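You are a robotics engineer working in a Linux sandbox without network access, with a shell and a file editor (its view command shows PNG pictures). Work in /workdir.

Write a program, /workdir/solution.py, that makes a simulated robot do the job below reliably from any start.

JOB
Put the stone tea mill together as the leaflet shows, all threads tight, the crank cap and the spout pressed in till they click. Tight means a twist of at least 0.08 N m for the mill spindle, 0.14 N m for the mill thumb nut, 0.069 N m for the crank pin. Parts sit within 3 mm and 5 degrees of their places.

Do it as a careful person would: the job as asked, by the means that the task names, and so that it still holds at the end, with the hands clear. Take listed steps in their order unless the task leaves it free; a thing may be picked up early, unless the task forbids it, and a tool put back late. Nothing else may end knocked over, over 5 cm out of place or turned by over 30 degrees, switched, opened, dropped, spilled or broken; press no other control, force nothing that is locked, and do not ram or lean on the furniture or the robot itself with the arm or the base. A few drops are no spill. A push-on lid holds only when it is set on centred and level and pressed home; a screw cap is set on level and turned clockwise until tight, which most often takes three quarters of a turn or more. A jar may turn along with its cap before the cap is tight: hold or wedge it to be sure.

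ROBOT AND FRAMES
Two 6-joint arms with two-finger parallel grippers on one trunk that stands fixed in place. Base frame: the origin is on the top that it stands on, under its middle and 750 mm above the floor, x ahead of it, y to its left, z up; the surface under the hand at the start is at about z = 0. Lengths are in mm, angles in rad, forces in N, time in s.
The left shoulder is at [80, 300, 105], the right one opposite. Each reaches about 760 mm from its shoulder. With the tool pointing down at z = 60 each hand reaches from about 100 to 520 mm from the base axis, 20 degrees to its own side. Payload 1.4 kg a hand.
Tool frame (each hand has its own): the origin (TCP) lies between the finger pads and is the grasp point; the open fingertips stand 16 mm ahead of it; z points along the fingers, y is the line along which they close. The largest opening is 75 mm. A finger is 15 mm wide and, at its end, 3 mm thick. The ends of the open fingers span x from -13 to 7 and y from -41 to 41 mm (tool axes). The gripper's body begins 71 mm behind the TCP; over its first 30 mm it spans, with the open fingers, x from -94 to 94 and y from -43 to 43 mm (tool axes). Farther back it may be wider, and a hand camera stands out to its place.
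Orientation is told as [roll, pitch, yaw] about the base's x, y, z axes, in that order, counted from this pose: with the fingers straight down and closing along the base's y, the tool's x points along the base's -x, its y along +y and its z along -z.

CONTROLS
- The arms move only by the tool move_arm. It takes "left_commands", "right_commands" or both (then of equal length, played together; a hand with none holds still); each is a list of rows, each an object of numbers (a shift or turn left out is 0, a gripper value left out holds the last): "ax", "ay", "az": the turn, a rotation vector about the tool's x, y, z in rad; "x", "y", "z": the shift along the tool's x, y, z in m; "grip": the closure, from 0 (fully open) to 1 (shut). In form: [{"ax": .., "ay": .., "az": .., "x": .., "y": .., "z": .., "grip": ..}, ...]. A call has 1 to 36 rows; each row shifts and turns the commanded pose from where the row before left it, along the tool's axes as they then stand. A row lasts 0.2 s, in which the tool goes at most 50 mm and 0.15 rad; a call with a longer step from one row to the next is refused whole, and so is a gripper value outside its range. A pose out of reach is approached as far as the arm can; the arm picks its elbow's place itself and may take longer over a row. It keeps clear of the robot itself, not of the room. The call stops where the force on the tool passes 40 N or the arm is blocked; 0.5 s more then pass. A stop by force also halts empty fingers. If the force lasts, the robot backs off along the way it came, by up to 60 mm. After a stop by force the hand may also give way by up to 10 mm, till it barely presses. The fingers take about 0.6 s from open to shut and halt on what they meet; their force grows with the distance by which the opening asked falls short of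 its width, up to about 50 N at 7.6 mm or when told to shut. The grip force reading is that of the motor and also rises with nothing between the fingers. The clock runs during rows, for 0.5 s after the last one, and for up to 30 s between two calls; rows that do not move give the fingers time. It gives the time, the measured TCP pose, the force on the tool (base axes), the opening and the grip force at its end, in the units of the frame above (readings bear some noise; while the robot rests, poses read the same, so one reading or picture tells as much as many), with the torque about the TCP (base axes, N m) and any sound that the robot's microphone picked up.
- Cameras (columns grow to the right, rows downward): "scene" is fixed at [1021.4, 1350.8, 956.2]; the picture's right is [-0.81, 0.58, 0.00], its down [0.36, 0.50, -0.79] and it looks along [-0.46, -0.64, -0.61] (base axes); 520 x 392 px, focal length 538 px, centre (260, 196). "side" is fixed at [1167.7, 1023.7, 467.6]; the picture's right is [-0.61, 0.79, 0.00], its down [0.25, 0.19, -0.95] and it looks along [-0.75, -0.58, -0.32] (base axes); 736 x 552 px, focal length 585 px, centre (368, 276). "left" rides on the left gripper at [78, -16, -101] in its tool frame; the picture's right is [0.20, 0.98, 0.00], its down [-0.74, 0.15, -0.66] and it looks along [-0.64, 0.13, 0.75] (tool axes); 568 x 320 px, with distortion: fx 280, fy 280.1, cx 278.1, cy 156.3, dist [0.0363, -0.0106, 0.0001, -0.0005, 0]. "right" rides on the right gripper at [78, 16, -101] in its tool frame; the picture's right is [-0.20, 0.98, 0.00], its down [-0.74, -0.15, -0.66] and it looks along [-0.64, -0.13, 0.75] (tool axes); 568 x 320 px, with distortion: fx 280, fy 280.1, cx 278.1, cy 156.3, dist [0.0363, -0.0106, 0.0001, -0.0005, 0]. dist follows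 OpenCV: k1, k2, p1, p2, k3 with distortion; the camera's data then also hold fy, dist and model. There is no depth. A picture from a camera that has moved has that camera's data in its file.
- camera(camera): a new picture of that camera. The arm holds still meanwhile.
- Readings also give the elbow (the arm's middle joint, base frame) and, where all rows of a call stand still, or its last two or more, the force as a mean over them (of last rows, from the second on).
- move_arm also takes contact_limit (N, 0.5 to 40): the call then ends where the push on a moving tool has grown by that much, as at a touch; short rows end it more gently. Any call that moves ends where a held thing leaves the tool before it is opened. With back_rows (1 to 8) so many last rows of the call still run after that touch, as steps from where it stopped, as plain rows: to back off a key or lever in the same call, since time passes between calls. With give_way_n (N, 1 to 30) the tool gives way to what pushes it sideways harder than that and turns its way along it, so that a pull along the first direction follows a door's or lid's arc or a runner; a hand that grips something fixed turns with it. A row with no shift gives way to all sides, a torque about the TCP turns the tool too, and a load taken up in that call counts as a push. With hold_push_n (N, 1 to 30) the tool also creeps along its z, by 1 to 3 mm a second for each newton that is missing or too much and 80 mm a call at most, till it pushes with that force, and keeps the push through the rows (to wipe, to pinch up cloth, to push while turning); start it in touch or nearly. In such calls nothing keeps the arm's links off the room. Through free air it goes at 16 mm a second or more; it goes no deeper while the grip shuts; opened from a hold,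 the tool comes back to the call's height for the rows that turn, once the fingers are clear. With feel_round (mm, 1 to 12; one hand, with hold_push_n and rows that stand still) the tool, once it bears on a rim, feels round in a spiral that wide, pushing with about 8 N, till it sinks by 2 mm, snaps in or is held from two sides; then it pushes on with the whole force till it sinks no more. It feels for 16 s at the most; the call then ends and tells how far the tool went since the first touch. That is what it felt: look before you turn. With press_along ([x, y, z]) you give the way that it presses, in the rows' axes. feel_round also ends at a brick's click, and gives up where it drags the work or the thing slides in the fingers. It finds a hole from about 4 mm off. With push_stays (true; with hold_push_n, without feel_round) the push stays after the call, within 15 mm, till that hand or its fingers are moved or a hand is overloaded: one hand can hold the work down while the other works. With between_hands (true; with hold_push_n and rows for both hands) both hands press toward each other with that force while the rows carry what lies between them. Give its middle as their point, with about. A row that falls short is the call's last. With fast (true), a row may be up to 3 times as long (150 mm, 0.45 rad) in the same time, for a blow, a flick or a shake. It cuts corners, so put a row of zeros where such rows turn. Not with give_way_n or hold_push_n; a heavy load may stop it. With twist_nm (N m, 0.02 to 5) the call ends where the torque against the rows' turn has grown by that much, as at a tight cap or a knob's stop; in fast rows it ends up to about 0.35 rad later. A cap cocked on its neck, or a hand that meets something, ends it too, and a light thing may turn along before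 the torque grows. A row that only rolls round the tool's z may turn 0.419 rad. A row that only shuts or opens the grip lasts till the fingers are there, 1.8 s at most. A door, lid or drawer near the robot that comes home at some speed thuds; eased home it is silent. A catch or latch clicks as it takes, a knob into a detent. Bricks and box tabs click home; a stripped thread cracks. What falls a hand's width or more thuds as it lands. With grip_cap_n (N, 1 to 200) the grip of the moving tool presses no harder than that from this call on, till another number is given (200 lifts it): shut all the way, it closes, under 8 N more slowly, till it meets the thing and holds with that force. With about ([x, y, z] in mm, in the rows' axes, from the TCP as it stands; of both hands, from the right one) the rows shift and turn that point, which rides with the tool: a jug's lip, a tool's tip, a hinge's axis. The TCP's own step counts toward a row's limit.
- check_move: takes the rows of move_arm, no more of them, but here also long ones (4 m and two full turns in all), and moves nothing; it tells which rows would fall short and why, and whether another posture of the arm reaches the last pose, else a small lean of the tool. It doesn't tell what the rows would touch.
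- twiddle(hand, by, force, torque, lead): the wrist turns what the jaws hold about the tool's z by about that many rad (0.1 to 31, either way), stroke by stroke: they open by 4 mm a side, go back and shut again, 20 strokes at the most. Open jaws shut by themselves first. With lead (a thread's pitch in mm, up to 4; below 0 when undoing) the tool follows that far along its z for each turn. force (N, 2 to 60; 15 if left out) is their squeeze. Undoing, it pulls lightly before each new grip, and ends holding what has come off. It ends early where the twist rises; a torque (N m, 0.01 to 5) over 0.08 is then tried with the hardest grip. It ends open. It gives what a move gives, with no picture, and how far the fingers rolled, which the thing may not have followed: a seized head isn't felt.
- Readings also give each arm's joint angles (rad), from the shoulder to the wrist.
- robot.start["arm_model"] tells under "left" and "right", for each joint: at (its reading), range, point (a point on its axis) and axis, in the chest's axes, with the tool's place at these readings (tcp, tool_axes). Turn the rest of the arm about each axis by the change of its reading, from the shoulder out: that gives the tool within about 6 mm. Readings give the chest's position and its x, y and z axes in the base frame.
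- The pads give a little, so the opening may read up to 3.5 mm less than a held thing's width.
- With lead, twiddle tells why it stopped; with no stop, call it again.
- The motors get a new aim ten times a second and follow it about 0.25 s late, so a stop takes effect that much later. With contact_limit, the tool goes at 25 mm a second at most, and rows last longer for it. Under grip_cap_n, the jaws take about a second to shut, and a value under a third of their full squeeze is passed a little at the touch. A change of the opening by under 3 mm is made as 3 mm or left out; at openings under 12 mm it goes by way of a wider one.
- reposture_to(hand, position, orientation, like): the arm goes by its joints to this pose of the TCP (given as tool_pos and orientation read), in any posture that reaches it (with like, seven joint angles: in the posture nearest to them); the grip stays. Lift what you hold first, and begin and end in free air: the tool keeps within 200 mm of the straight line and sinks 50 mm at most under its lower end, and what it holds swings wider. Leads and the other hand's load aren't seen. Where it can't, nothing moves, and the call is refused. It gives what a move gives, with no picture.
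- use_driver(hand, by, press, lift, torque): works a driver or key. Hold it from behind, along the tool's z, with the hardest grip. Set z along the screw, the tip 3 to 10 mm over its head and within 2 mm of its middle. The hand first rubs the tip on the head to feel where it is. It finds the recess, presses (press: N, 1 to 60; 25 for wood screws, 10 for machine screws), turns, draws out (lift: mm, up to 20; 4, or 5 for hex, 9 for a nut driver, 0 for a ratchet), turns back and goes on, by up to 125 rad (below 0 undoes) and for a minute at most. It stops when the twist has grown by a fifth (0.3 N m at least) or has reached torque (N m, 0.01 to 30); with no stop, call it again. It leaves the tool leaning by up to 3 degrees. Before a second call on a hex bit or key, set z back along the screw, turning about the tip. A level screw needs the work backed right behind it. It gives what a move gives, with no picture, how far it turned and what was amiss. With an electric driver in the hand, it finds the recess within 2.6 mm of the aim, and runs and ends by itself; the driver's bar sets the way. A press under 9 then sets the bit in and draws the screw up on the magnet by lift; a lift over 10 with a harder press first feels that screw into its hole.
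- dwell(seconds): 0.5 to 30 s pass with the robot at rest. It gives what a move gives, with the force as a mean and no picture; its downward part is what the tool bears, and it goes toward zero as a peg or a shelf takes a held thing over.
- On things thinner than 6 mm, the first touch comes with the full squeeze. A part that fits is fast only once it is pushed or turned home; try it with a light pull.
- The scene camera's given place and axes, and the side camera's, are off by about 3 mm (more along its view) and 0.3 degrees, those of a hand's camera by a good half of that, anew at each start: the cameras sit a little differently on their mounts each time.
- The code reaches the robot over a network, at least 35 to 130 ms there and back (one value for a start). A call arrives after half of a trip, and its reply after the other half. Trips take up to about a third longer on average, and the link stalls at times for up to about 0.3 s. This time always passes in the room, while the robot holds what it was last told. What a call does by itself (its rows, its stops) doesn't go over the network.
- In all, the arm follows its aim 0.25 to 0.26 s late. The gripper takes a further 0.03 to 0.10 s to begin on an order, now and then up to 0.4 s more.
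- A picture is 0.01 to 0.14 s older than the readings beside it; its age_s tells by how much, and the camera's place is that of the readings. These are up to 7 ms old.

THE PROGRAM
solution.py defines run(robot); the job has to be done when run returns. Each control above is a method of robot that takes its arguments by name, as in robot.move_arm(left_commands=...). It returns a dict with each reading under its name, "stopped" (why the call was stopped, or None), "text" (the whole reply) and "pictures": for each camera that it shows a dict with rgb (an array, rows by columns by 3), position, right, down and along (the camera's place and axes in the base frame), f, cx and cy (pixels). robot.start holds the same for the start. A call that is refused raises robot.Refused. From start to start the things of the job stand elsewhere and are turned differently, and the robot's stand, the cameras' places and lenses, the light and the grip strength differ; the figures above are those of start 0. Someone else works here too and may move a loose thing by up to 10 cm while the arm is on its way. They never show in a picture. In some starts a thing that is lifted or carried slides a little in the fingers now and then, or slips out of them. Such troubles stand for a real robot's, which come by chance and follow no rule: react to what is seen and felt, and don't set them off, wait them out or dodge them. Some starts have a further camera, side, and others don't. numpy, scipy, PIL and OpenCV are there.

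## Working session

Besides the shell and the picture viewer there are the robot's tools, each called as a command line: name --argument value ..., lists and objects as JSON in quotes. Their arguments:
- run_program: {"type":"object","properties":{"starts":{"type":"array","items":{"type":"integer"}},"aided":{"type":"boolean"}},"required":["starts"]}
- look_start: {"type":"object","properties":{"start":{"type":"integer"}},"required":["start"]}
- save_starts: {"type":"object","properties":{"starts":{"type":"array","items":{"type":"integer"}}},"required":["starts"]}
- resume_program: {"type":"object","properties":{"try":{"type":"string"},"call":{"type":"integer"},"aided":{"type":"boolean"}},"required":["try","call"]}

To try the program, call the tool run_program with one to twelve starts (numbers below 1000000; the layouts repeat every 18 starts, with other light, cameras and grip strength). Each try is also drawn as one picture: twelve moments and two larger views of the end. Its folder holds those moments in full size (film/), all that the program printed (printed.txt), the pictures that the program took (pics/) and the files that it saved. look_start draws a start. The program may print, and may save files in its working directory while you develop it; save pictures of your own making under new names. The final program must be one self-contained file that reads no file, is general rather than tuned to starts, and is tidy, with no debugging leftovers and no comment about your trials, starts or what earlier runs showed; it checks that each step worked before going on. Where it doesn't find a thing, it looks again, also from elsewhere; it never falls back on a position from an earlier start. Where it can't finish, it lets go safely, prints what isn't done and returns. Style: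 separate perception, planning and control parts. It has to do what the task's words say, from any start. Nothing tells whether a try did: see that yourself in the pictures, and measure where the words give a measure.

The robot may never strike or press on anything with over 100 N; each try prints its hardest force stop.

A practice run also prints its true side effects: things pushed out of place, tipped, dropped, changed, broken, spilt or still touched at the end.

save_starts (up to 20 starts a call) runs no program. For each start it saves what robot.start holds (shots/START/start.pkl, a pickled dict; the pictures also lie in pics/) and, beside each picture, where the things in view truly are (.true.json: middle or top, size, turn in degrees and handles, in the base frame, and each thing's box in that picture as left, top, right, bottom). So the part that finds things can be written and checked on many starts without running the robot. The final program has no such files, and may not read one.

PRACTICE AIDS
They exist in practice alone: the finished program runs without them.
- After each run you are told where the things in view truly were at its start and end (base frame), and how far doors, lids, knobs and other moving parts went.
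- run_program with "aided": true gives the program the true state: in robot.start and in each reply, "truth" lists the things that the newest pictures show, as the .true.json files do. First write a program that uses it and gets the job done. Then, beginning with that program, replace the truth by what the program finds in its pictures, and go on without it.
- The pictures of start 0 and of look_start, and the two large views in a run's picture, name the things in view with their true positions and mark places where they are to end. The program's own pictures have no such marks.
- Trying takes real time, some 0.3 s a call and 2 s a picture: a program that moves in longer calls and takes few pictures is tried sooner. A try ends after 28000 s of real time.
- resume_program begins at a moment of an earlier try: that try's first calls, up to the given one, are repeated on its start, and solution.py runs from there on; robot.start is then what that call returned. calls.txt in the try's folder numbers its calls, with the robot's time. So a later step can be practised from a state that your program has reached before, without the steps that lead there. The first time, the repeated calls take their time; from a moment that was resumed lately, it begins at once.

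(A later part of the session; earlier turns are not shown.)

```bash
cd /workdir && cat src/00_head.py src/10_geometry.py src/20_models.py src/25_kinematics.py
```

```text
"""Assemble the stone tea mill in the leaflet's order.

Perception fits edge models of the parts to the pictures and keeps one Kalman estimate of all poses and
of the arms' own errors. Planning picks an arm, a lean and a clear path for each step. Control moves,
feels and checks. Lengths are in mm, angles in rad, forces in N.
"""
import itertools
import re
from dataclasses import dataclass
from functools import cached_property, partial

import cv2
import numpy as np
from scipy.spatial import ConvexHull
from scipy.spatial.transform import Rotation

UP = np.array([0.0, 0.0, 1.0])
DOWN = np.diag([-1.0, 1.0, -1.0])
DEG = np.pi / 180


class Trouble(Exception):
    """A step did not go as it should."""
# ======================================================================================================
# Geometry
# ======================================================================================================

def turn(vector):
    return Rotation.from_rotvec(np.asarray(vector, float)).as_matrix()


def turn_vector(matrix):
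    return Rotation.from_matrix(matrix).as_rotvec()


def pose(axes=None, place=(0, 0, 0)):
    result = np.eye(4)
    result[:3, 3] = place
    if axes is not None:
        result[:3, :3] = axes
    return result


def shift(x=0.0, y=0.0, z=0.0):
    return pose(None, (x, y, z))


def upright(x=0.0, y=0.0, z=0.0, yaw=0.0):
    return pose(turn(UP * yaw), (x, y, z))


def nudge(twist):
    return pose(turn(twist[3:]), twist[:3])


def inverse(frame):
    return pose(frame[:3, :3].T, -frame[:3, :3].T @ frame[:3, 3])


def carry(frame, points):
    return np.asarray(points, float) @ frame[:3, :3].T + frame[:3, 3]


def adjoint(frame):
    """The matrix that takes a twist (shift, turn) in this frame to one about the base's origin."""
    axes = frame[:3, :3]
    return np.block([[axes, np.cross(frame[:3, 3], axes.T).T], [np.zeros((3, 3)), axes]])


def blend(start, end, share):
    axes = turn(share * turn_vector(end[:3, :3] @ start[:3, :3].T)) @ start[:3, :3]
    return pose(axes, start[:3, 3] + share * (end[:3, 3] - start[:3, 3]))


def separation(start, end):
    """The distance and the angle between two poses."""
    return (np.linalg.norm(end[:3, 3] - start[:3, 3]),
            np.linalg.norm(turn_vector(start[:3, :3].T @ end[:3, :3])))


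def straight(start, end, step=30.0, angle=0.12):
    """Poses along the straight way from start (left out) to end."""
    length, swing = separation(start, end)
    count = int(max(1, np.ceil(length / step), np.ceil(swing / angle)))
    return [blend(start, end, k / count) for k in range(1, count + 1)]


def yaw_of(frame):
    return np.arctan2(frame[1, 0] - frame[0, 1], frame[0, 0] + frame[1, 1])


def tilt_of(frame):
    return np.arccos(np.clip(frame[2, 2], -1, 1))


def wrap(angle):
    return (angle + np.pi) % (2 * np.pi) - np.pi


def unit(vectors):
    return vectors / (np.linalg.norm(vectors, axis=-1, keepdims=True) + 1e-12)


def line_points(start, end, step):
    """Points spread along a line, with its direction at each."""
    count = max(1, int(np.linalg.norm(end - start) / step + 0.37))
    shares = (np.arange(count) + 0.5) / count
    return start + shares[:, None] * (end - start), np.tile(unit(end - start), (count, 1))


def ball_round(points):
    """The middle and the radius of a ball that holds the points."""
    middle = (points.min(0) + points.max(0)) / 2
    return middle, np.linalg.norm(points - middle, axis=1).max()


class Lathe:
    """A turned solid, given by its (radius, height) profile from the foot up the outside.

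    rings and sides pick the profile's corners and stretches that show as edges, tints overrides the colour
    of single stretches, and gap leaves out the rings' sector around +x.
    """

    def __init__(self, colour, profile, rings=None, sides=None, at=(0, 0), gap=0.0, tints=None, shiny=False):
        self.profile = np.array(profile, float)
        self.at = np.array([*at, 0.0])
        self.gap, self.shiny = gap, shiny
        steps = np.diff(self.profile, axis=0)
        self.rising = np.flatnonzero(steps[:, 1] > 0)
        self.rings = np.flatnonzero(self.profile[:, 0] > 0) if rings is None else rings
        self.sides = self.rising if sides is None else sides
        shade = np.where(steps[:, 1] < 0, 0.3, 0.55)
        light = shade + (1 - shade) * np.maximum(-unit(steps)[:, 0], 0)
        self.colours = light[:, None] * np.array(colour, float)
        for index, tint in (tints or {}).items():
            self.colours[index] = tint
        angles = np.arange(8) * np.pi / 4
        self.corners = np.vstack([np.c_[r * np.cos(angles), r * np.sin(angles), np.full(8, z)]
                                  for r, z in self.profile if r > 0]) + self.at
        self.middle, self.size = ball_round(self.corners)

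    def curves(self, eye, step):
        """The edges as seen from eye, each as points and tangents."""
        for radius, height in self.profile[self.rings]:
            count = max(12, int(2 * np.pi * radius / step))
            angles = (np.arange(count) + 0.5) * 2 * np.pi / count - np.pi
            angles = angles[np.abs(angles) >= self.gap]
            cos, sin = np.cos(angles), np.sin(angles)
            yield np.c_[radius * cos, radius * sin, height + 0 * cos] + self.at, np.c_[-sin, cos, 0 * cos]
        x, y, z = eye - self.at
        for index in self.sides:
            (r0, z0), (r1, z1) = self.profile[index:index + 2]
            cosine = (r0 - (r1 - r0) / (z1 - z0) * (z0 - z)) / max(np.hypot(x, y), 1e-6)
            if abs(cosine) < 0.98:
                for angle in np.arctan2(y, x) + np.arccos(cosine) * np.array([1, -1]):
                    out = np.array([np.cos(angle), np.sin(angle), 0])
                    yield line_points(self.at + r0 * out + z0 * UP, self.at + r1 * out + z1 * UP, step)

    def hit(self, eye, rays):
        """How far along each ray the surface is met, and its colour there."""
        x, y, z = eye - self.at
        rise = np.where(np.abs(rays[:, 2]) < 1e-9, 1e-9, rays[:, 2])
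        flat, mixed, square = rays[:, 0] ** 2 + rays[:, 1] ** 2, x * rays[:, 0] + y * rays[:, 1], x * x + y * y
        reach = np.full((len(self.profile) - 1, len(rays)), np.inf)
        for index, ((r0, z0), (r1, z1)) in enumerate(zip(self.profile, self.profile[1:])):
            if z0 == z1:
                t = (z0 - z) / rise
                r2 = square + t * (2 * mixed + t * flat)
                reach[index] = np.where((t > 0) & ((r2 - r0 * r0) * (r2 - r1 * r1) <= 0), t, np.inf)
                continue
            slope = (r1 - r0) / (z1 - z0)
            radius = r0 + slope * (z - z0)
            a, b = flat - (slope * rise) ** 2, mixed - radius * slope * rise
            a = np.where(np.abs(a) < 1e-9, 1e-9, a)
            disc = b * b - a * (square - radius ** 2)
            root = np.sqrt(np.maximum(disc, 0))
            for t in ((-b - root) / a, (-b + root) / a):
                height = z + t * rise
                met = (disc > 0) & (t > 0) & ((height - z0) * (height - z1) <= 0)
                reach[index] = np.where(met, np.minimum(reach[index], t), reach[index])
        return reach.min(0), self.colours[reach.argmin(0)]

    def distance(self, points):
        """How far each point lies outside the solid's envelope."""
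        radial = np.hypot(points[..., 0] - self.at[0], points[..., 1] - self.at[1])
        result = np.full(radial.shape, np.inf)
        for index in self.rising:
            (r0, z0), (r1, z1) = self.profile[index:index + 2]
            out, over = radial - max(r0, r1), np.maximum(z0 - points[..., 2], points[..., 2] - z1)
            result = np.minimum(result, np.where((out > 0) & (over > 0), np.hypot(out, over),
                                                 np.maximum(out, over)))
        return result


class Hull:
    """A convex solid, given by its corners; lines picks the pairs of them that show as edges."""

    shiny = False

    def __init__(self, colour, corners, lines=()):
        self.corners, self.lines = np.array(corners, float), lines
        self.middle, self.size = ball_round(self.corners)
        self.planes = np.unique(np.round(ConvexHull(self.corners).equations, 6), axis=0)
        self.colours = (0.55 + 0.45 * np.maximum(self.planes[:, 2], 0))[:, None] * np.array(colour, float)

    def curves(self, eye, step):
        return (line_points(self.corners[a], self.corners[b], step) for a, b in self.lines)

    def hit(self, eye, rays):
        facing = rays @ self.planes[:, :3].T
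        facing = np.where(np.abs(facing) < 1e-9, 1e-9, facing)
        t = -(self.planes[:, :3] @ eye + self.planes[:, 3]) / facing
        entries = np.where(facing < 0, t, -np.inf)
        entry, leave = entries.max(1), np.where(facing > 0, t, np.inf).min(1)
        return np.where((entry < leave) & (entry > 0), entry, np.inf), self.colours[entries.argmax(1)]

    def distance(self, points):
        return (points @ self.planes[:, :3].T + self.planes[:, 3]).max(-1)


TOP_LINES = ((4, 5), (5, 6), (6, 7), (7, 4))


def box(colour, xs, ys, zs, lines=TOP_LINES):
    outline = ((xs[0], ys[0]), (xs[1], ys[0]), (xs[1], ys[1]), (xs[0], ys[1]))
    return Hull(colour, [(x, y, z) for z in zs for x, y in outline], lines)
# ======================================================================================================
# What the things look like. Each stands on its origin; the mill's origin is under its axis, +x to the bowl.
# ======================================================================================================

STONE, WOOD, BRASS, STEEL = (165, 172, 178), (225, 180, 120), (215, 170, 55), (200, 203, 210)
COPPER, CLAY, ROSEWOOD, CHINA = (205, 105, 50), (175, 105, 90), (150, 80, 70), (205, 208, 200)
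BAMBOO, BLACK, PAPER, TABLE = (200, 185, 105), (30, 30, 33), (225, 225, 220), (75, 68, 58)
SPOUT = "bamboo spout"


def spout_wall(side):
    outline = ((-32.5, 0), (32.5, 0), (32.5, 4), (13.7, 18), (-32.5, 18))
    return Hull(BAMBOO, [(x, side * y, z) for y in (8, 11) for x, z in outline],
                ((2, 3), (3, 4), (4, 0), (5, 6), (6, 7), (7, 8), (8, 9), (9, 5), (4, 9)))


SHAPES = {
    "mill base": [
        box(WOOD, (-85, 165), (-82, 82), (0, 17.4)),
        Lathe(STONE, [(52, 17.4), (52, 56), (77.5, 62.5), (77.5, 79.6), (70.1, 79.6), (67.4, 68.2), (47.8, 68.2)],
              rings=[0, 2, 3, 4, 5, 6], sides=[0, 2], gap=0.3, tints={5: (130, 135, 140)}),
        Lathe(STONE, [(47.8, 68.2), (47.8, 100), (0, 100)], rings=[1]),
        Lathe(STEEL, [(1.85, 100), (1.85, 110.2), (0, 110.2)], rings=[1], tints={1: (225, 228, 235)}, shiny=True),
        Lathe((175, 135, 85), [(21.3, 17.45), (0, 17.45)], at=(124, 0)),
        box(STONE, (77.5, 87.7), (-13.6, 13.6), (55, 63.3), TOP_LINES[:3])],
    "peg board": [box(WOOD, (-62.3, 62.3), (-97.2, 97.2), (0, 10))],
    "mill spindle": [
        Lathe(STEEL, [(6.85, 0), (6.85, 45), (3, 45), (3, 59.3), (0, 59.3)], rings=[0, 1, 3],
              tints={0: (140, 115, 85), 2: (125, 128, 135)}, shiny=True)],
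    "brass sleeve": [
        Lathe(BRASS, [(10.75, 0), (10.75, 39.8), (7.6, 39.8), (7.6, 0)], rings=[0, 1, 2],
              tints={0: (170, 105, 25), 2: (60, 30, 8)}, shiny=True)],
    "runner stone": [
        Lathe(STONE, [(48, 0), (48, 29.1), (46.3, 31.1), (21.3, 31.1)], rings=[0, 1]),
        Lathe(BRASS, [(21.3, 31.1), (21.3, 46), (16.65, 46), (16.65, 31.1), (11.3, 31.1), (11.3, 46), (8.2, 46),
                      (8.2, 0)], rings=[0, 1, 2, 5, 6], sides=[0],
              tints={0: (130, 110, 45), 2: (40, 30, 8), 3: (40, 30, 8), 4: (60, 48, 15), 6: (40, 30, 8)})],
    "crank": [
        box(WOOD, (-93, -47), (-11.7, 11.7), (8.7, 24),
            ((4, 5), (6, 7), (7, 4), (0, 1), (2, 3), (3, 0), (0, 4), (3, 7))),
        Lathe(STEEL, [(1.9, 24), (1.9, 35), (0, 35)], rings=[1], at=(-80.6, 0), tints={1: (235, 238, 245)},
              shiny=True)],
    "mill thumb nut": [
        Lathe(BRASS, [(7, 0), (7, 4.5), (13, 4.5), (13, 16.6), (11.7, 17), (0, 17)], rings=[2, 3], sides=[2],
              tints={0: (90, 55, 10), 2: (160, 100, 20), 3: (215, 175, 60), 4: (225, 190, 70)})],
    "crank pin": [
        Lathe(STEEL, [(9, 0), (9, 12.3), (5.9, 12.3), (5.9, 56.1), (3, 56.1), (3, 65.1), (0, 65.1)],
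              tints={0: (140, 115, 85), 2: (140, 115, 85), 4: (130, 115, 100)}, shiny=True)],
    "crank grip": [
        Lathe(ROSEWOOD, [(11.8, 0), (11.8, 44), (6.4, 44), (6.4, 0)], rings=[0, 1, 2], tints={2: (35, 18, 15)})],
    "crank cap": [Lathe(BLACK, [(9.8, 0), (9.8, 10.5), (8.75, 13.6), (6, 16), (0, 16)])],
    "copper hopper": [
        Lathe(COPPER, [(25.4, 0), (25.4, 14.3), (30, 30.8), (30, 50), (26.6, 50), (22.6, 0)], rings=[0, 3, 4],
              tints={4: (55, 18, 6)})],
    "hopper lid": [
        Lathe(CLAY, [(26, 0), (26, 7), (30, 7), (30, 12.5), (8, 14.4), (8, 21), (9.8, 21), (9.8, 31), (8.3, 33.2),
                     (0, 33.2)], rings=[2, 3, 4, 7, 8], sides=[2, 4, 6])],
    "powder bowl": [
        Lathe(CHINA, [(19.3, 0), (19.3, 8), (23.5, 9), (27.3, 15.5), (29, 23), (29, 34), (25.6, 34), (25, 18), (17, 9),
                      (0, 9)], rings=[0, 2, 3, 4, 5, 6], sides=[0, 2, 3, 4],
              tints={6: (130, 132, 125), 7: (140, 142, 135), 8: (150, 152, 145)})],
    "powder sieve": [
        Lathe(STEEL, [(24, 0), (24, 6), (29, 6), (29, 18), (26.1, 18), (26.1, 9), (21, 9), (21, 3), (0, 3)],
              rings=[2, 3, 4], sides=[2], tints={0: (60, 60, 62), 2: (70, 68, 68), 4: (130, 133, 140)}, shiny=True)],
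    SPOUT: [spout_wall(1), spout_wall(-1), box((165, 150, 85), (-32.5, 32.5), (-8, 8), (0, 4.3), ((5, 6), (7, 4)))],
    "paper cup": [Lathe(PAPER, [(30, 0), (44, 146), (41, 146), (28, 6), (0, 6)], rings=[0, 1, 2],
                        tints={2: (150, 150, 140)})],
}
SHAPES["other paper cup"] = SHAPES["paper cup"]

TURNED = ("mill base", "peg board", "runner stone", SPOUT)
PEGS = {"brass sleeve": (34, 68, 10), "crank grip": (34, 0, 10), "crank cap": (34, -68, 10),
        "mill spindle": (-34, 68, 10), "crank pin": (-34, 0, 10), "mill thumb nut": (-34, -68, 10)}

# A finger's sections from the tip back, in the tool's frame: z, the span in x, the thickness.
FINGER = np.array([(15.2, -4.3, 6.3, 2.4), (12, -7.7, 7.2, 2.6), (-2, -19.4, 7.1, 5.2), (-12, -26.1, 7.1, 6.9),
                   (-30, -38.7, 7.7, 13.8), (-52, -88, 7.2, 23.5), (-62, -88, 7.2, 23.5)])
FULL_GAP = 75.0


def finger_shape(gap):
    """The open fingers as their own camera sees them."""
    def section(side, z, back, front, thickness):
        return [(x, side * (gap / 2 + y), z) for x, y in ((back, 0), (front, 0), (front, thickness), (back, 1))]

    return [Hull(BLACK, section(side, *FINGER[k]) + section(side, *FINGER[k + 1]),
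                 [(2, 6)] + [(0, 4)] * (k < 4) + [(0, 1), (1, 2)] * (k == 0))
            for side in (1, -1) for k in range(5)]


def hand_shape(gap, margin=1.5):
    """What the hand hides from its own camera."""
    def section(side, z, back, front, thickness):
        return [(x, side * (gap / 2 + y), z + margin) for x in (back - margin, front + margin)
                for y in (-margin, thickness + margin)]

    return [box(BLACK, (-90, 22), (-70, 70), (-90, -61), ())] + [
        Hull(BLACK, section(side, *near) + section(side, *far))
        for side in (1, -1) for near, far in zip(FINGER[[0, 1, 3, 4, 5]], FINGER[[1, 3, 4, 5, 6]])]


def hand_spheres(gap, mount):
    """The room that a hand takes up, as rows of x, y, z and radius in the tool's frame."""
    camera = mount @ shift(z=-13)
    spheres = [(*camera[:3, 3], 15), (58, 0, -114, 12), (38, 0, -117, 12), (15, 0, -120, 16)]
    spheres += [(*carry(camera, corner), 7) for corner in itertools.product((-7.5, 7.5), repeat=3)]
    spheres += [(x, y, -80, 24) for x in (-72, -44, -14) for y in (-40, 0, 40)]
    spheres += [(-44, 0, z, 40) for z in (-115, -145)]
    for z in (15.2, 9, 2, -6, -14, -22, -30, -41, -52):
        back, front, thickness = (np.interp(-z, -FINGER[:, 0], column) for column in FINGER.T[1:])
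        spheres += [(x, side * (gap / 2 + y), z, -3 * (z > 5)) for side in (1, -1) for y in (0, thickness)
                    for x in np.linspace(back, front, 2 + int((front - back) / 18))]
    return np.array(spheres, float)
class Kinematics:
    """One arm's joints: a turn about the vertical, three pitch joints, the wrist's yaw and the roll."""

    def __init__(self, start, side):
        model = start["arm_model"][side]
        used = [i for i, axis in enumerate(model["axis"]) if np.linalg.norm(axis) > 0.5]
        chest = np.array(start["chest position"], float)
        self.rest = np.array(model["at"], float)[used]
        self.low, self.high = np.array(model["range"], float)[used].T
        self.points = np.array(model["point"], float)[used] + chest
        self.axes = unit(np.array(model["axis"], float)[used])
        self.tool = pose(Rotation.from_matrix(np.array(model["tool_axes"]).T).as_matrix(), model["tcp"] + chest)
        self.base = self.points[0, :2]
        self.level = np.r_[0, self.rest[1:4], np.pi / 2, 0]
        self.level[3] -= turn_vector(self.forward(self.level)[0][:3, :3] @ DOWN)[1]
        tool, points, axes = self.forward(self.level)
        self.signs = np.sign(axes[range(6), (2, 1, 1, 1, 0, 2)])
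        wrist = np.array([points[5, 0], points[5, 1], points[4, 2]])
        self.wrist = carry(inverse(tool), wrist)
        plane = [complex(p[0] - self.base[0], p[2]) for p in (*points[1:4], wrist)]
        self.shoulder, self.links = plane[0], np.diff(plane)

    def forward(self, angles):
        """The tool's pose, and a point on each joint's axis with its direction."""
        frame, points, axes = np.eye(4), [], []
        for point, axis, swing in zip(self.points, self.axes, turn(self.axes * (angles - self.rest)[:, None])):
            points.append(carry(frame, point))
            axes.append(frame[:3, :3] @ axis)
            frame = frame @ pose(swing, point - swing @ point)
        return frame @ self.tool, np.array(points), np.array(axes)

    def solve(self, tools):
        """The joint angles for one pose or many, and how far the elbow is from its limits (below 0: beyond)."""
        x, y, z = np.moveaxis(tools[..., :3, :3] @ self.wrist + tools[..., :3, 3] - (*self.base, 0), -1, 0)
        heading = np.arctan2(y, x)
        m, cos, sin = tools[..., :3, :3] @ DOWN, np.cos(heading)[..., None], np.sin(heading)[..., None]
        ahead, aside = cos * m[..., 0, :] + sin * m[..., 1, :], cos * m[..., 1, :] - sin * m[..., 0, :]
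        pitch, yaw = np.arctan2(ahead[..., 2], m[..., 2, 2]), -np.arcsin(np.clip(aside[..., 2], -1, 1))
        roll = np.arctan2(aside[..., 0], aside[..., 1])
        upper, fore, neck = self.links
        span = np.hypot(x, y) + 1j * z - neck * np.exp(-1j * pitch) - self.shoulder
        cosine = (abs(span) ** 2 - abs(upper) ** 2 - abs(fore) ** 2) / (2 * abs(upper) * abs(fore))
        elbow = np.angle(fore / upper) + np.arccos(np.clip(cosine, -1, 1))
        shoulder = -np.angle(span / (upper + fore * np.exp(-1j * elbow)))
        swings = np.stack([heading, shoulder, elbow, pitch - shoulder - elbow, yaw, roll], -1)
        return self.level + self.signs * swings, 3 * (1 - abs(cosine))

    def margin(self, angles):
        return np.minimum(angles - self.low, self.high - angles).min(-1)

    def spheres(self, angles):
        """The room that the links take up at each row of angles, as x, y, z and radius."""
        swings = (angles - self.level) * self.signs
        bends = np.exp(-1j * np.cumsum(swings[:, 1:4], axis=1))
        joints = self.shoulder + np.c_[np.zeros(len(angles)), np.cumsum(self.links * bends, axis=1)]
        shares = np.linspace(0.25, 1, 4)
        plane = np.hstack([joints[:, [k]] + shares * (joints[:, [k + 1]] - joints[:, [k]]) for k in range(3)])
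        return np.stack([self.base[0] + plane.real * np.cos(swings[:, :1]),
                         self.base[1] + plane.real * np.sin(swings[:, :1]), plane.imag, 0 * plane.imag + 50], -1)
```

```bash
cd /workdir && cat src/30_perception.py
```

```text
# ======================================================================================================
# Perception
# ======================================================================================================

class Filter:
    """One Gaussian over all that is uncertain: the arms' errors, the cameras' mounts, the things' poses."""

    def __init__(self):
        self.mean, self.cov = np.zeros(0), np.zeros((0, 0))

    def add(self, sigmas):
        block = slice(len(self.mean), len(self.mean) + len(sigmas))
        self.mean, self.cov = np.pad(self.mean, (0, len(sigmas))), np.pad(self.cov, (0, len(sigmas)))
        self.renew(block, sigmas)
        return block

    def renew(self, block, sigmas, rows=None):
        """Start a block anew, as the given combination of the present errors plus noise."""
        rows = np.zeros((len(sigmas), len(self.mean))) if rows is None else rows
        shared = rows @ self.cov
        self.mean[block] = 0
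        self.cov[block, :], self.cov[:, block] = shared, shared.T
        self.cov[block, block] = shared @ rows.T + np.diag(np.square(sigmas))

    def loosen(self, block, sigmas, keep=1.0):
        """Let a block fade by the factor keep and take on noise."""
        keep = np.broadcast_to(keep, len(sigmas))
        self.mean[block] *= keep
        self.cov[block, :] *= keep[:, None]
        self.cov[:, block] *= keep
        self.cov[block, block] += np.diag(np.square(sigmas))


def spread(across, along, tilt, yaw):
    """The sigmas of a pose's six errors."""
    return np.array([across, across, along, tilt, tilt, yaw], float)


class Frame:
    """Something with an uncertain pose, which rides on its parent (None: the table)."""

    def __init__(self, estimate):
        self.estimate, self.block = estimate, estimate.add(np.zeros(6))
        self.parent, self.nominal = None, None

    @property
    def local(self):
        return self.nominal @ nudge(self.estimate.mean[self.block])

    @property
    def pose(self):
        return self.local if self.parent is None else self.parent.pose @ self.local

    def slopes(self):
        """How the pose moves with each entry of the filter, as twists about the base's origin."""
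        rows = np.zeros((6, len(self.estimate.mean))) if self.parent is None else self.parent.slopes()
        rows[:, self.block] += adjoint(self.pose)
        return rows

    def put(self, parent, local, sigmas):
        self.parent, self.nominal = parent, local
        self.estimate.renew(self.block, sigmas)

    def hand_to(self, parent, sigmas):
        """Ride on another parent from now on, keeping what is known."""
        here, rows = self.pose, self.slopes() - (0 if parent is None else parent.slopes())
        self.parent, self.nominal = parent, here if parent is None else inverse(parent.pose) @ here
        self.estimate.renew(self.block, sigmas, adjoint(inverse(here)) @ rows)

    def loosen(self, sigmas, about=None, twist=None):
        """Allow for a chance move, and make a guessed one, along the own axes or those of a frame given in
        the parent's."""
        about = np.eye(4) if about is None else inverse(self.local) @ about
        root = adjoint(about) * sigmas
        self.estimate.cov[self.block, self.block] += root @ root.T
        if twist is not None:
            self.nominal = self.local @ about @ nudge(twist) @ inverse(about)
            self.estimate.mean[self.block] = 0

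    def rides_on(self, other):
        return self.parent is other or isinstance(self.parent, Frame) and self.parent.rides_on(other)


class Thing(Frame):
    def __init__(self, estimate, name, shape):
        super().__init__(estimate)
        self.name, self.shape = name, shape
        self.corners = np.vstack([solid.corners for solid in shape])
        self.middle, self.size = ball_round(self.corners)

    @property
    def known(self):
        return self.nominal is not None and (not isinstance(self.parent, Thing) or self.parent.known)


class Tool:
    """Where a hand truly is: its reading, put right by the joints' offsets, sag and play, and the stand."""

    PLAY = np.array([0.002, 0.0015, 0.0015, 0.0015, 0.002, 0.003])
    parent = None

    def __init__(self, estimate, kinematics, reading):
        self.estimate, self.kinematics = estimate, kinematics
        self.stand = estimate.add(spread(5, 5, 0.008, 0.008))
        self.joints = estimate.add([0.03] * 6 + [0.02] * 3 + [0.006] * 3)
        self.play = estimate.add(self.PLAY)
        self.reading, self.angles = reading, kinematics.solve(reading)[0]
        self.load = 0.0

    def read(self, reading):
        angles = self.kinematics.solve(reading)[0]
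        keep = 0.95 * np.exp(-np.abs(angles - self.angles) / 0.04)
        self.estimate.loosen(self.play, self.PLAY * np.sqrt(1 - keep ** 2), keep)
        self.reading, self.angles = reading, angles

    def _layout(self, angles):
        """The joints' twists, and how each joint's error follows from the filter's entries."""
        tool, points, axes = self.kinematics.forward(angles)
        levers = np.cross(tool[:3, 3] - points, -UP)
        sag = np.diag((levers * axes).sum(1) / 400)[:, 1:4]
        return tool, np.c_[np.cross(points, axes), axes].T, np.c_[np.eye(6), sag, sag * self.load]

    def _error(self, angles):
        tool, _, mix = self._layout(angles)
        mean = self.estimate.mean
        bent = self.kinematics.forward(angles + mix @ mean[self.joints] + mean[self.play])[0]
        base = shift(*self.kinematics.base)
        return base @ nudge(mean[self.stand]) @ inverse(base) @ bent @ inverse(tool)

    @property
    def pose(self):
        return self._error(self.angles) @ self.reading

    def slopes(self):
        _, twists, mix = self._layout(self.angles)
        rows = np.zeros((6, len(self.estimate.mean)))
        rows[:, self.stand] = adjoint(shift(*self.kinematics.base))
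        rows[:, self.joints], rows[:, self.play] = twists @ mix, twists
        return rows

    def angles_for(self, true_poses):
        """The true joint angles for many poses, and by how much their readings stay within the ranges."""
        mean, base = self.estimate.mean, shift(*self.kinematics.base)
        angles, stretch = self.kinematics.solve(base @ nudge(-mean[self.stand]) @ inverse(base) @ true_poses)
        readings = angles - mean[self.joints][:6] - np.r_[0, 0.7 * mean[self.joints][6:9], 0, 0]
        return angles, np.minimum(stretch, self.kinematics.margin(readings))

    def reading_for(self, true_pose, rounds=3):
        """What the readings will be when the hand is truly at this pose."""
        reading = true_pose
        for _ in range(rounds):
            reading = inverse(self._error(self.kinematics.solve(reading)[0])) @ true_pose
        return reading


def picture_pose(picture):
    axes = np.array([picture["right"], picture["down"], picture["along"]], float).T
    return pose(Rotation.from_matrix(axes).as_matrix(), picture["position"])


class View:
    """A picture with its lens, the camera's frame and the hand in front of it, if any."""

    def __init__(self, picture, camera, hand=None):
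        self.rgb = picture["rgb"]
        self.image = cv2.GaussianBlur(self.rgb.astype(np.float32), (0, 0), 0.7)
        self.size = np.array(self.rgb.shape[1::-1])
        self.focal = np.array([picture["f"], picture.get("fy", picture["f"])], float)
        self.centre = np.array([picture["cx"], picture["cy"]]) - 0.5
        self.lens = np.array(picture.get("dist", np.zeros(5)), float)
        self.camera, self.hand = camera, hand
        self._gradients = {}

    @cached_property
    def clear(self):
        """Which pixels the hand leaves free."""
        pixels = np.mgrid[2:self.size[1]:4, 2:self.size[0]:4][::-1]
        hidden = np.zeros(pixels.shape[1:], np.uint8)
        if self.hand:
            mount = self.camera.local
            rays = self.rays(pixels.reshape(2, -1).T) @ mount[:3, :3].T
            hidden[:] = np.isfinite(cast([(self.hand, np.eye(4))], mount[:3, 3], rays)[0]).reshape(hidden.shape)
        return cv2.resize(cv2.dilate(hidden, np.ones((3, 3))), tuple(self.size), interpolation=cv2.INTER_NEAREST) == 0

    def shows(self, pixels, margin=3):
        x, y = np.moveaxis(pixels.clip(0, self.size - 1).astype(int), -1, 0)
        return self.inside(pixels, margin) & self.clear[y, x]

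    def sharpness(self, camera, points):
        """How many pixels a level millimetre spans at each point, with the camera at this pose; 0 where unseen."""
        rays = points - camera[:3, 3]
        seen, length = rays @ camera[:3, :3], np.linalg.norm(rays, axis=1)
        steepness = np.maximum(-rays[:, 2] / length - 0.3, 0) / 0.7
        return self.focal[0] / length * np.sqrt(steepness) * (seen[:, 2] > 50) * self.shows(self.project(seen), 22)

    def gradients(self, level):
        """The colour gradients along x and y of the picture halved so many times."""
        if level not in self._gradients:
            image = self.image
            for _ in range(level):
                image = cv2.pyrDown(image)
            self._gradients[level] = [cv2.Sobel(image, cv2.CV_32F, *order, scale=1 / 8) for order in ((1, 0), (0, 1))]
        return self._gradients[level]

    def project(self, points):
        """The pixels of points given in the camera's frame."""
        x, y = np.moveaxis(points[..., :2] / np.maximum(points[..., 2:], 1.0), -1, 0)
        k1, k2, p1, p2, k3 = self.lens
        r2 = np.minimum(x * x + y * y, 2.5)
        gain = 1 + r2 * (k1 + r2 * (k2 + r2 * k3))
        bent = x * gain + 2 * p1 * x * y + p2 * (r2 + 2 * x * x), y * gain + p1 * (r2 + 2 * y * y) + 2 * p2 * x * y
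        return np.stack(bent, -1) * self.focal + self.centre

    def rays(self, pixels):
        """The directions of pixels in the camera's frame."""
        matrix = np.array([[self.focal[0], 0, self.centre[0]], [0, self.focal[1], self.centre[1]], [0, 0, 1]])
        flat = cv2.undistortPoints(np.array(pixels, float).reshape(-1, 1, 2), matrix, self.lens)[:, 0]
        return np.c_[flat, np.ones(len(flat))]

    def inside(self, pixels, margin=3):
        return ((pixels > margin) & (pixels < self.size - 1 - margin)).all(-1)

    def read(self, pixels):
        """The colours at a 2-D array of pixels."""
        pixels = pixels.astype(np.float32)
        return cv2.remap(self.image, pixels[..., 0], pixels[..., 1], cv2.INTER_LINEAR,
                         borderMode=cv2.BORDER_REPLICATE)


def cast(bodies, eye, rays):
    """For each ray: how far it gets among the (shape, pose) bodies, the colour it meets and the body's number."""
    reach, owner = np.full(len(rays), np.inf), np.full(len(rays), -1)
    colour, squares = np.tile(np.array(TABLE, float), (len(rays), 1)), (rays ** 2).sum(1)
    for number, (shape, frame) in enumerate(bodies):
        local_eye, local_rays = carry(inverse(frame), eye), rays @ frame[:3, :3]
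        for solid in shape:
            apart = solid.middle - local_eye
            near = np.flatnonzero(apart @ apart - (local_rays @ apart) ** 2 / squares < solid.size ** 2)
            if len(near):
                t, met = solid.hit(local_eye, local_rays[near])
                nearer = t < reach[near]
                near = near[nearer]
                reach[near], colour[near], owner[near] = t[nearer], met[nearer], number
    return reach, colour, owner


class Edges:
    """The points at which a shape should show edges in a view, and the step in colour expected at each."""

    def __init__(self, view, camera, shape, frame, bodies, mask=None, spacing=5.0):
        """bodies holds all that stands in the view, the shape too; mask is a body that only hides."""
        eye, to_camera = camera[:3, 3], inverse(camera)
        step = spacing * max(np.linalg.norm(frame[:3, 3] - eye), 100) / view.focal[0]
        step = min(step, max(step / 2, max(solid.size for solid in shape) / 10))
        local_eye = carry(inverse(frame), eye)
        curves = [(*curve, solid.shiny) for solid in shape for curve in solid.curves(local_eye, step)]
        counts = [len(curve[0]) for curve in curves]
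        points = carry(frame, np.vstack([curve[0] for curve in curves]))
        seen = carry(to_camera, points)
        pixels = view.project(seen)
        index = np.flatnonzero((seen[:, 2] > 20) & view.inside(pixels))
        points, pixels = points[index], pixels[index]
        tangents = np.vstack([curve[1] for curve in curves])[index] @ frame[:3, :3].T

        rays = points - eye
        length = np.linalg.norm(rays, axis=1, keepdims=True)
        across = unit(np.cross(rays, tangents))
        aside = across * 1.2 * length / view.focal[0]
        bodies = bodies + ([mask] if mask else [])
        reach, colour, owner = cast(bodies, eye, np.vstack([rays, rays + aside, rays - aside]))
        reach, colour, owner = reach.reshape(3, -1), np.sqrt(colour).reshape(3, -1, 3), owner.reshape(3, -1)
        change = colour[1] - colour[2]
        good = (reach[0] > 1 - 2 / length[:, 0]) & (np.linalg.norm(change, axis=1) > 1)
        if mask:
            good &= (owner != len(bodies) - 1).all(0)

        normals = unit(view.project(carry(to_camera, points + 0.5 * tangents)) - pixels) @ [[0, 1], [-1, 0]]
        scale = ((view.project(carry(to_camera, points + 0.1 * across)) - pixels) * normals).sum(1)[:, None] / 0.1
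        pull = across * np.abs(scale)
        self.points, self.pixels, self.normals = points[good], pixels[good], (normals * np.sign(scale))[good]
        self.slopes = np.c_[pull, np.cross(points, pull)][good]
        self.change = unit(change)[good]
        self.curve = np.repeat(np.arange(len(curves)), counts)[index][good]
        shiny = np.repeat([curve[2] for curve in curves], counts)[index]
        self.doubt = np.maximum(0.5 * shiny, 0.25 * (owner[1] != owner[2]))[good]

    def __len__(self):
        return len(self.pixels)

    def measure(self, view, sigma, offset=(0, 0)):
        """How far along its normal each edge truly lies, and how clearly it shows (0 to 1)."""
        half = np.ceil(min(2.5 * sigma + 1, 10))
        steps = np.arange(-half - 1, half + 1.01, 0.5)
        line = (self.pixels + offset)[:, None] + steps[:, None] * self.normals[:, None]
        along = (self.normals @ [[0, 1], [-1, 0]])[:, None]
        colours = sum(view.read(line + a * along) for a in (-1.2, 0, 1.2)) / 3
        change = colours[:, 2:] - colours[:, :-2]
        agreed, size = np.einsum("nmc,nc->nm", change, self.change), np.linalg.norm(change, axis=2)
        strength = np.maximum(np.where(agreed > 0, (agreed + size) / 2, 0), size * self.doubt[:, None])
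        before, middle, after = strength[:, :-2], strength[:, 1:-1], strength[:, 2:]
        peaks = np.where((middle > before) & (middle >= after) & (middle > 3), middle, 0)
        places = steps[2:-2] + 0.25 * (before - after) / np.minimum(before - 2 * middle + after, -1e-6) * (peaks > 0)
        best = np.arange(len(self)), (np.tanh(peaks / 25) / (1 + (places / (2 * sigma)) ** 2)).argmax(1)
        return places[best], np.tanh(peaks[best] / 15)

    def information(self, misses, weights):
        """The normal equations for the shape's twist; each curve may lie a little off as a whole."""
        weighted = self.slopes * weights[:, None]
        matrix, vector = weighted.T @ self.slopes, weighted.T @ misses
        for curve in np.unique(self.curve):
            own = self.curve == curve
            total, slope = weights[own].sum() + 1 / 0.25 ** 2, weighted[own].sum(0)
            matrix -= np.outer(slope, slope) / total
            vector -= slope * (weights[own] @ misses[own]) / total
        return matrix, vector

    def scores(self, view, radius, most=120, level=0):
        """How well the edges match the (halved) picture at each shift of up to radius of its pixels."""
        gradients = view.gradients(level)
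        total = np.zeros((2 * radius + 1, 2 * radius + 1), np.float32)
        chosen = np.linspace(0, len(self) - 1, min(most, len(self))).astype(int)
        for i in chosen:
            low = np.round(self.pixels[i] / 2 ** level).astype(int) - radius
            (x0, y0), (x1, y1) = np.maximum(low, 0), np.minimum(low + 2 * radius + 1, gradients[0].shape[1::-1])
            gx, gy = (g[y0:y1, x0:x1] @ self.change[i].astype(np.float32) for g in gradients)
            nx, ny = self.normals[i].tolist()
            across = nx * gx + ny * gy
            strength = np.maximum(across, -self.doubt[i] * across) - np.abs(ny * gx - nx * gy)
            total[y0 - low[1]:y1 - low[1], x0 - low[0]:x1 - low[0]] += np.tanh(np.maximum(strength, 0) / 8)
        return total / len(chosen)


class Scene:
    """The things on the table, and their fitting to pictures."""

    FLOOR = spread(0.1, 0.1, 0.002, 0.002)

    def __init__(self):
        self.estimate = Filter()
        self.things = {name: Thing(self.estimate, name, shape) for name, shape in SHAPES.items()}
        self["crank"].put(self["runner stone"], np.eye(4), np.zeros(6))

    def __getitem__(self, name):
        return self.things[name]

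    @property
    def known(self):
        return [thing for thing in self.things.values() if thing.known]

    @property
    def state(self):
        frames = [(thing, thing.parent, thing.nominal) for thing in self.things.values()]
        return self.estimate.mean.copy(), self.estimate.cov.copy(), frames

    @state.setter
    def state(self, state):
        self.estimate.mean, self.estimate.cov = state[0].copy(), state[1].copy()
        for thing, parent, nominal in state[2]:
            thing.parent, thing.nominal = parent, nominal

    def in_view(self, view):
        to_camera, found = inverse(view.camera.pose), []
        slopes = view.size / 2 / view.focal
        for thing in self.known:
            seen = carry(to_camera @ thing.pose, thing.middle)
            if np.all(np.abs(seen[:2]) - slopes * seen[2] < thing.size * np.hypot(1, slopes)):
                found.append(thing)
        return found

    def open_to(self, eye, points):
        """Which points no thing hides from the eye."""
        rays = points - eye
        reach = cast([(thing.shape, thing.pose) for thing in self.known], eye, rays)[0]
        return reach > 1 - 25 / np.linalg.norm(rays, axis=1)

    def edges(self, view, things, spacing=5.0):
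        camera = view.camera.pose
        bodies = {thing: (thing.shape, thing.pose) for thing in self.in_view(view) + things}
        mask = view.hand and (view.hand, view.camera.parent.pose)
        return {thing: Edges(view, camera, *bodies[thing], list(bodies.values()), mask, spacing) for thing in things}

    def observe(self, view, things, least=0.4):
        """Fit things to a picture. Return the share of matched edges of those that showed enough of them;
        the estimate takes in only the things whose share is at least as asked."""
        estimate, shares = self.estimate, {}
        prior = estimate.mean.copy()
        edges = {thing: e for thing, e in self.edges(view, things).items() if len(e) >= 12}
        starts = {thing: self._first_guess(view, thing, e) for thing, e in edges.items()}
        while edges:
            cov, found = self._fit(view, edges, starts, prior)
            shares.update(found)
            worst = min(found, key=found.get)
            if found[worst] >= least:
                estimate.cov = cov
                break
            estimate.mean = prior.copy()
            del edges[worst]
        return shares

    def choose(self, view, thing, guesses, least):
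        """Fit a thing as it is, and unless that fits well also after each guess at how it moved, which has to
        fit clearly better. Keep the best fit if its share is at least as asked, and return that share."""
        before = best = self.state
        top = 0.0
        for guess in [None, *guesses]:
            if guess:
                guess()
            share = self.observe(view, [thing], 0).get(thing, 0 if guess else 1) - 0.1 * bool(guess)
            if share > top:
                top, best = share, self.state
            self.state = before
            if top > 0.75:
                break
        if top >= least:
            self.state = best
        return top

    def _first_guess(self, view, thing, edges):
        """A thing's likely shift in the picture, and how many pixels its edges may be off from there."""
        slopes = edges.slopes @ (thing.slopes() - view.camera.slopes())
        sigma = np.sqrt(np.percentile(((slopes @ self.estimate.cov) * slopes).sum(1), 85))
        if sigma < 2:
            return np.zeros(2), max(sigma, 0.8)
        radius = int(min(3 * sigma, 70))
        scores = cv2.GaussianBlur(edges.scores(view, radius), (0, 0), 1.0 if sigma < 8 else 1.5)
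        grid = np.mgrid[-radius:radius + 1, -radius:radius + 1]
        scores *= 1 - 0.02 * (grid ** 2).sum(0) / sigma ** 2
        best = np.unravel_index(scores.argmax(), scores.shape)
        return np.array(best[::-1], float) - radius, min(1 + sigma / 5, 3.0)

    def _fit(self, view, edges, starts, prior):
        """An iterated Kalman update. It moves the mean and returns the new covariance and the shares."""
        estimate, things = self.estimate, list(edges)
        rounds = 6 if max(sigma for _, sigma in starts.values()) > 1.5 else 4
        for step in range(rounds):
            edges = self.edges(view, things) if step else edges
            size, shares = 6 * len(things), {}
            matrix, floor, vector = np.zeros((size, size)), np.zeros((size, size)), np.zeros(size)
            for number, thing in enumerate(things):
                offset, sigma = starts[thing]
                offset, sigma = offset * (step == 0), sigma * (0.45 / sigma) ** (step / (rounds - 1))
                if len(edges[thing]) < 6:
                    shares[thing] = 0.0
                    continue
                misses, clarity = edges[thing].measure(view, sigma, offset)
                weights = clarity / (sigma ** 2 + misses ** 2)
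                own = slice(6 * number, 6 * number + 6)
                matrix[own, own], vector[own] = edges[thing].information(misses + edges[thing].normals @ offset,
                                                                         weights)
                root = adjoint(thing.pose) * self.FLOOR
                floor[own, own] = root @ root.T
                shares[thing] = float(np.mean((clarity > 0) & (np.abs(misses) < 0.9)))
            camera = view.camera.slopes()
            rows = np.vstack([thing.slopes() - camera for thing in things])
            shared = estimate.cov @ rows.T
            gain = shared @ np.linalg.inv(np.eye(size) + matrix @ (rows @ shared + floor))
            estimate.mean = prior + gain @ (vector + matrix @ rows @ (estimate.mean - prior))
        cov = estimate.cov - gain @ matrix @ shared.T
        return (cov + cov.T) / 2, shares
```

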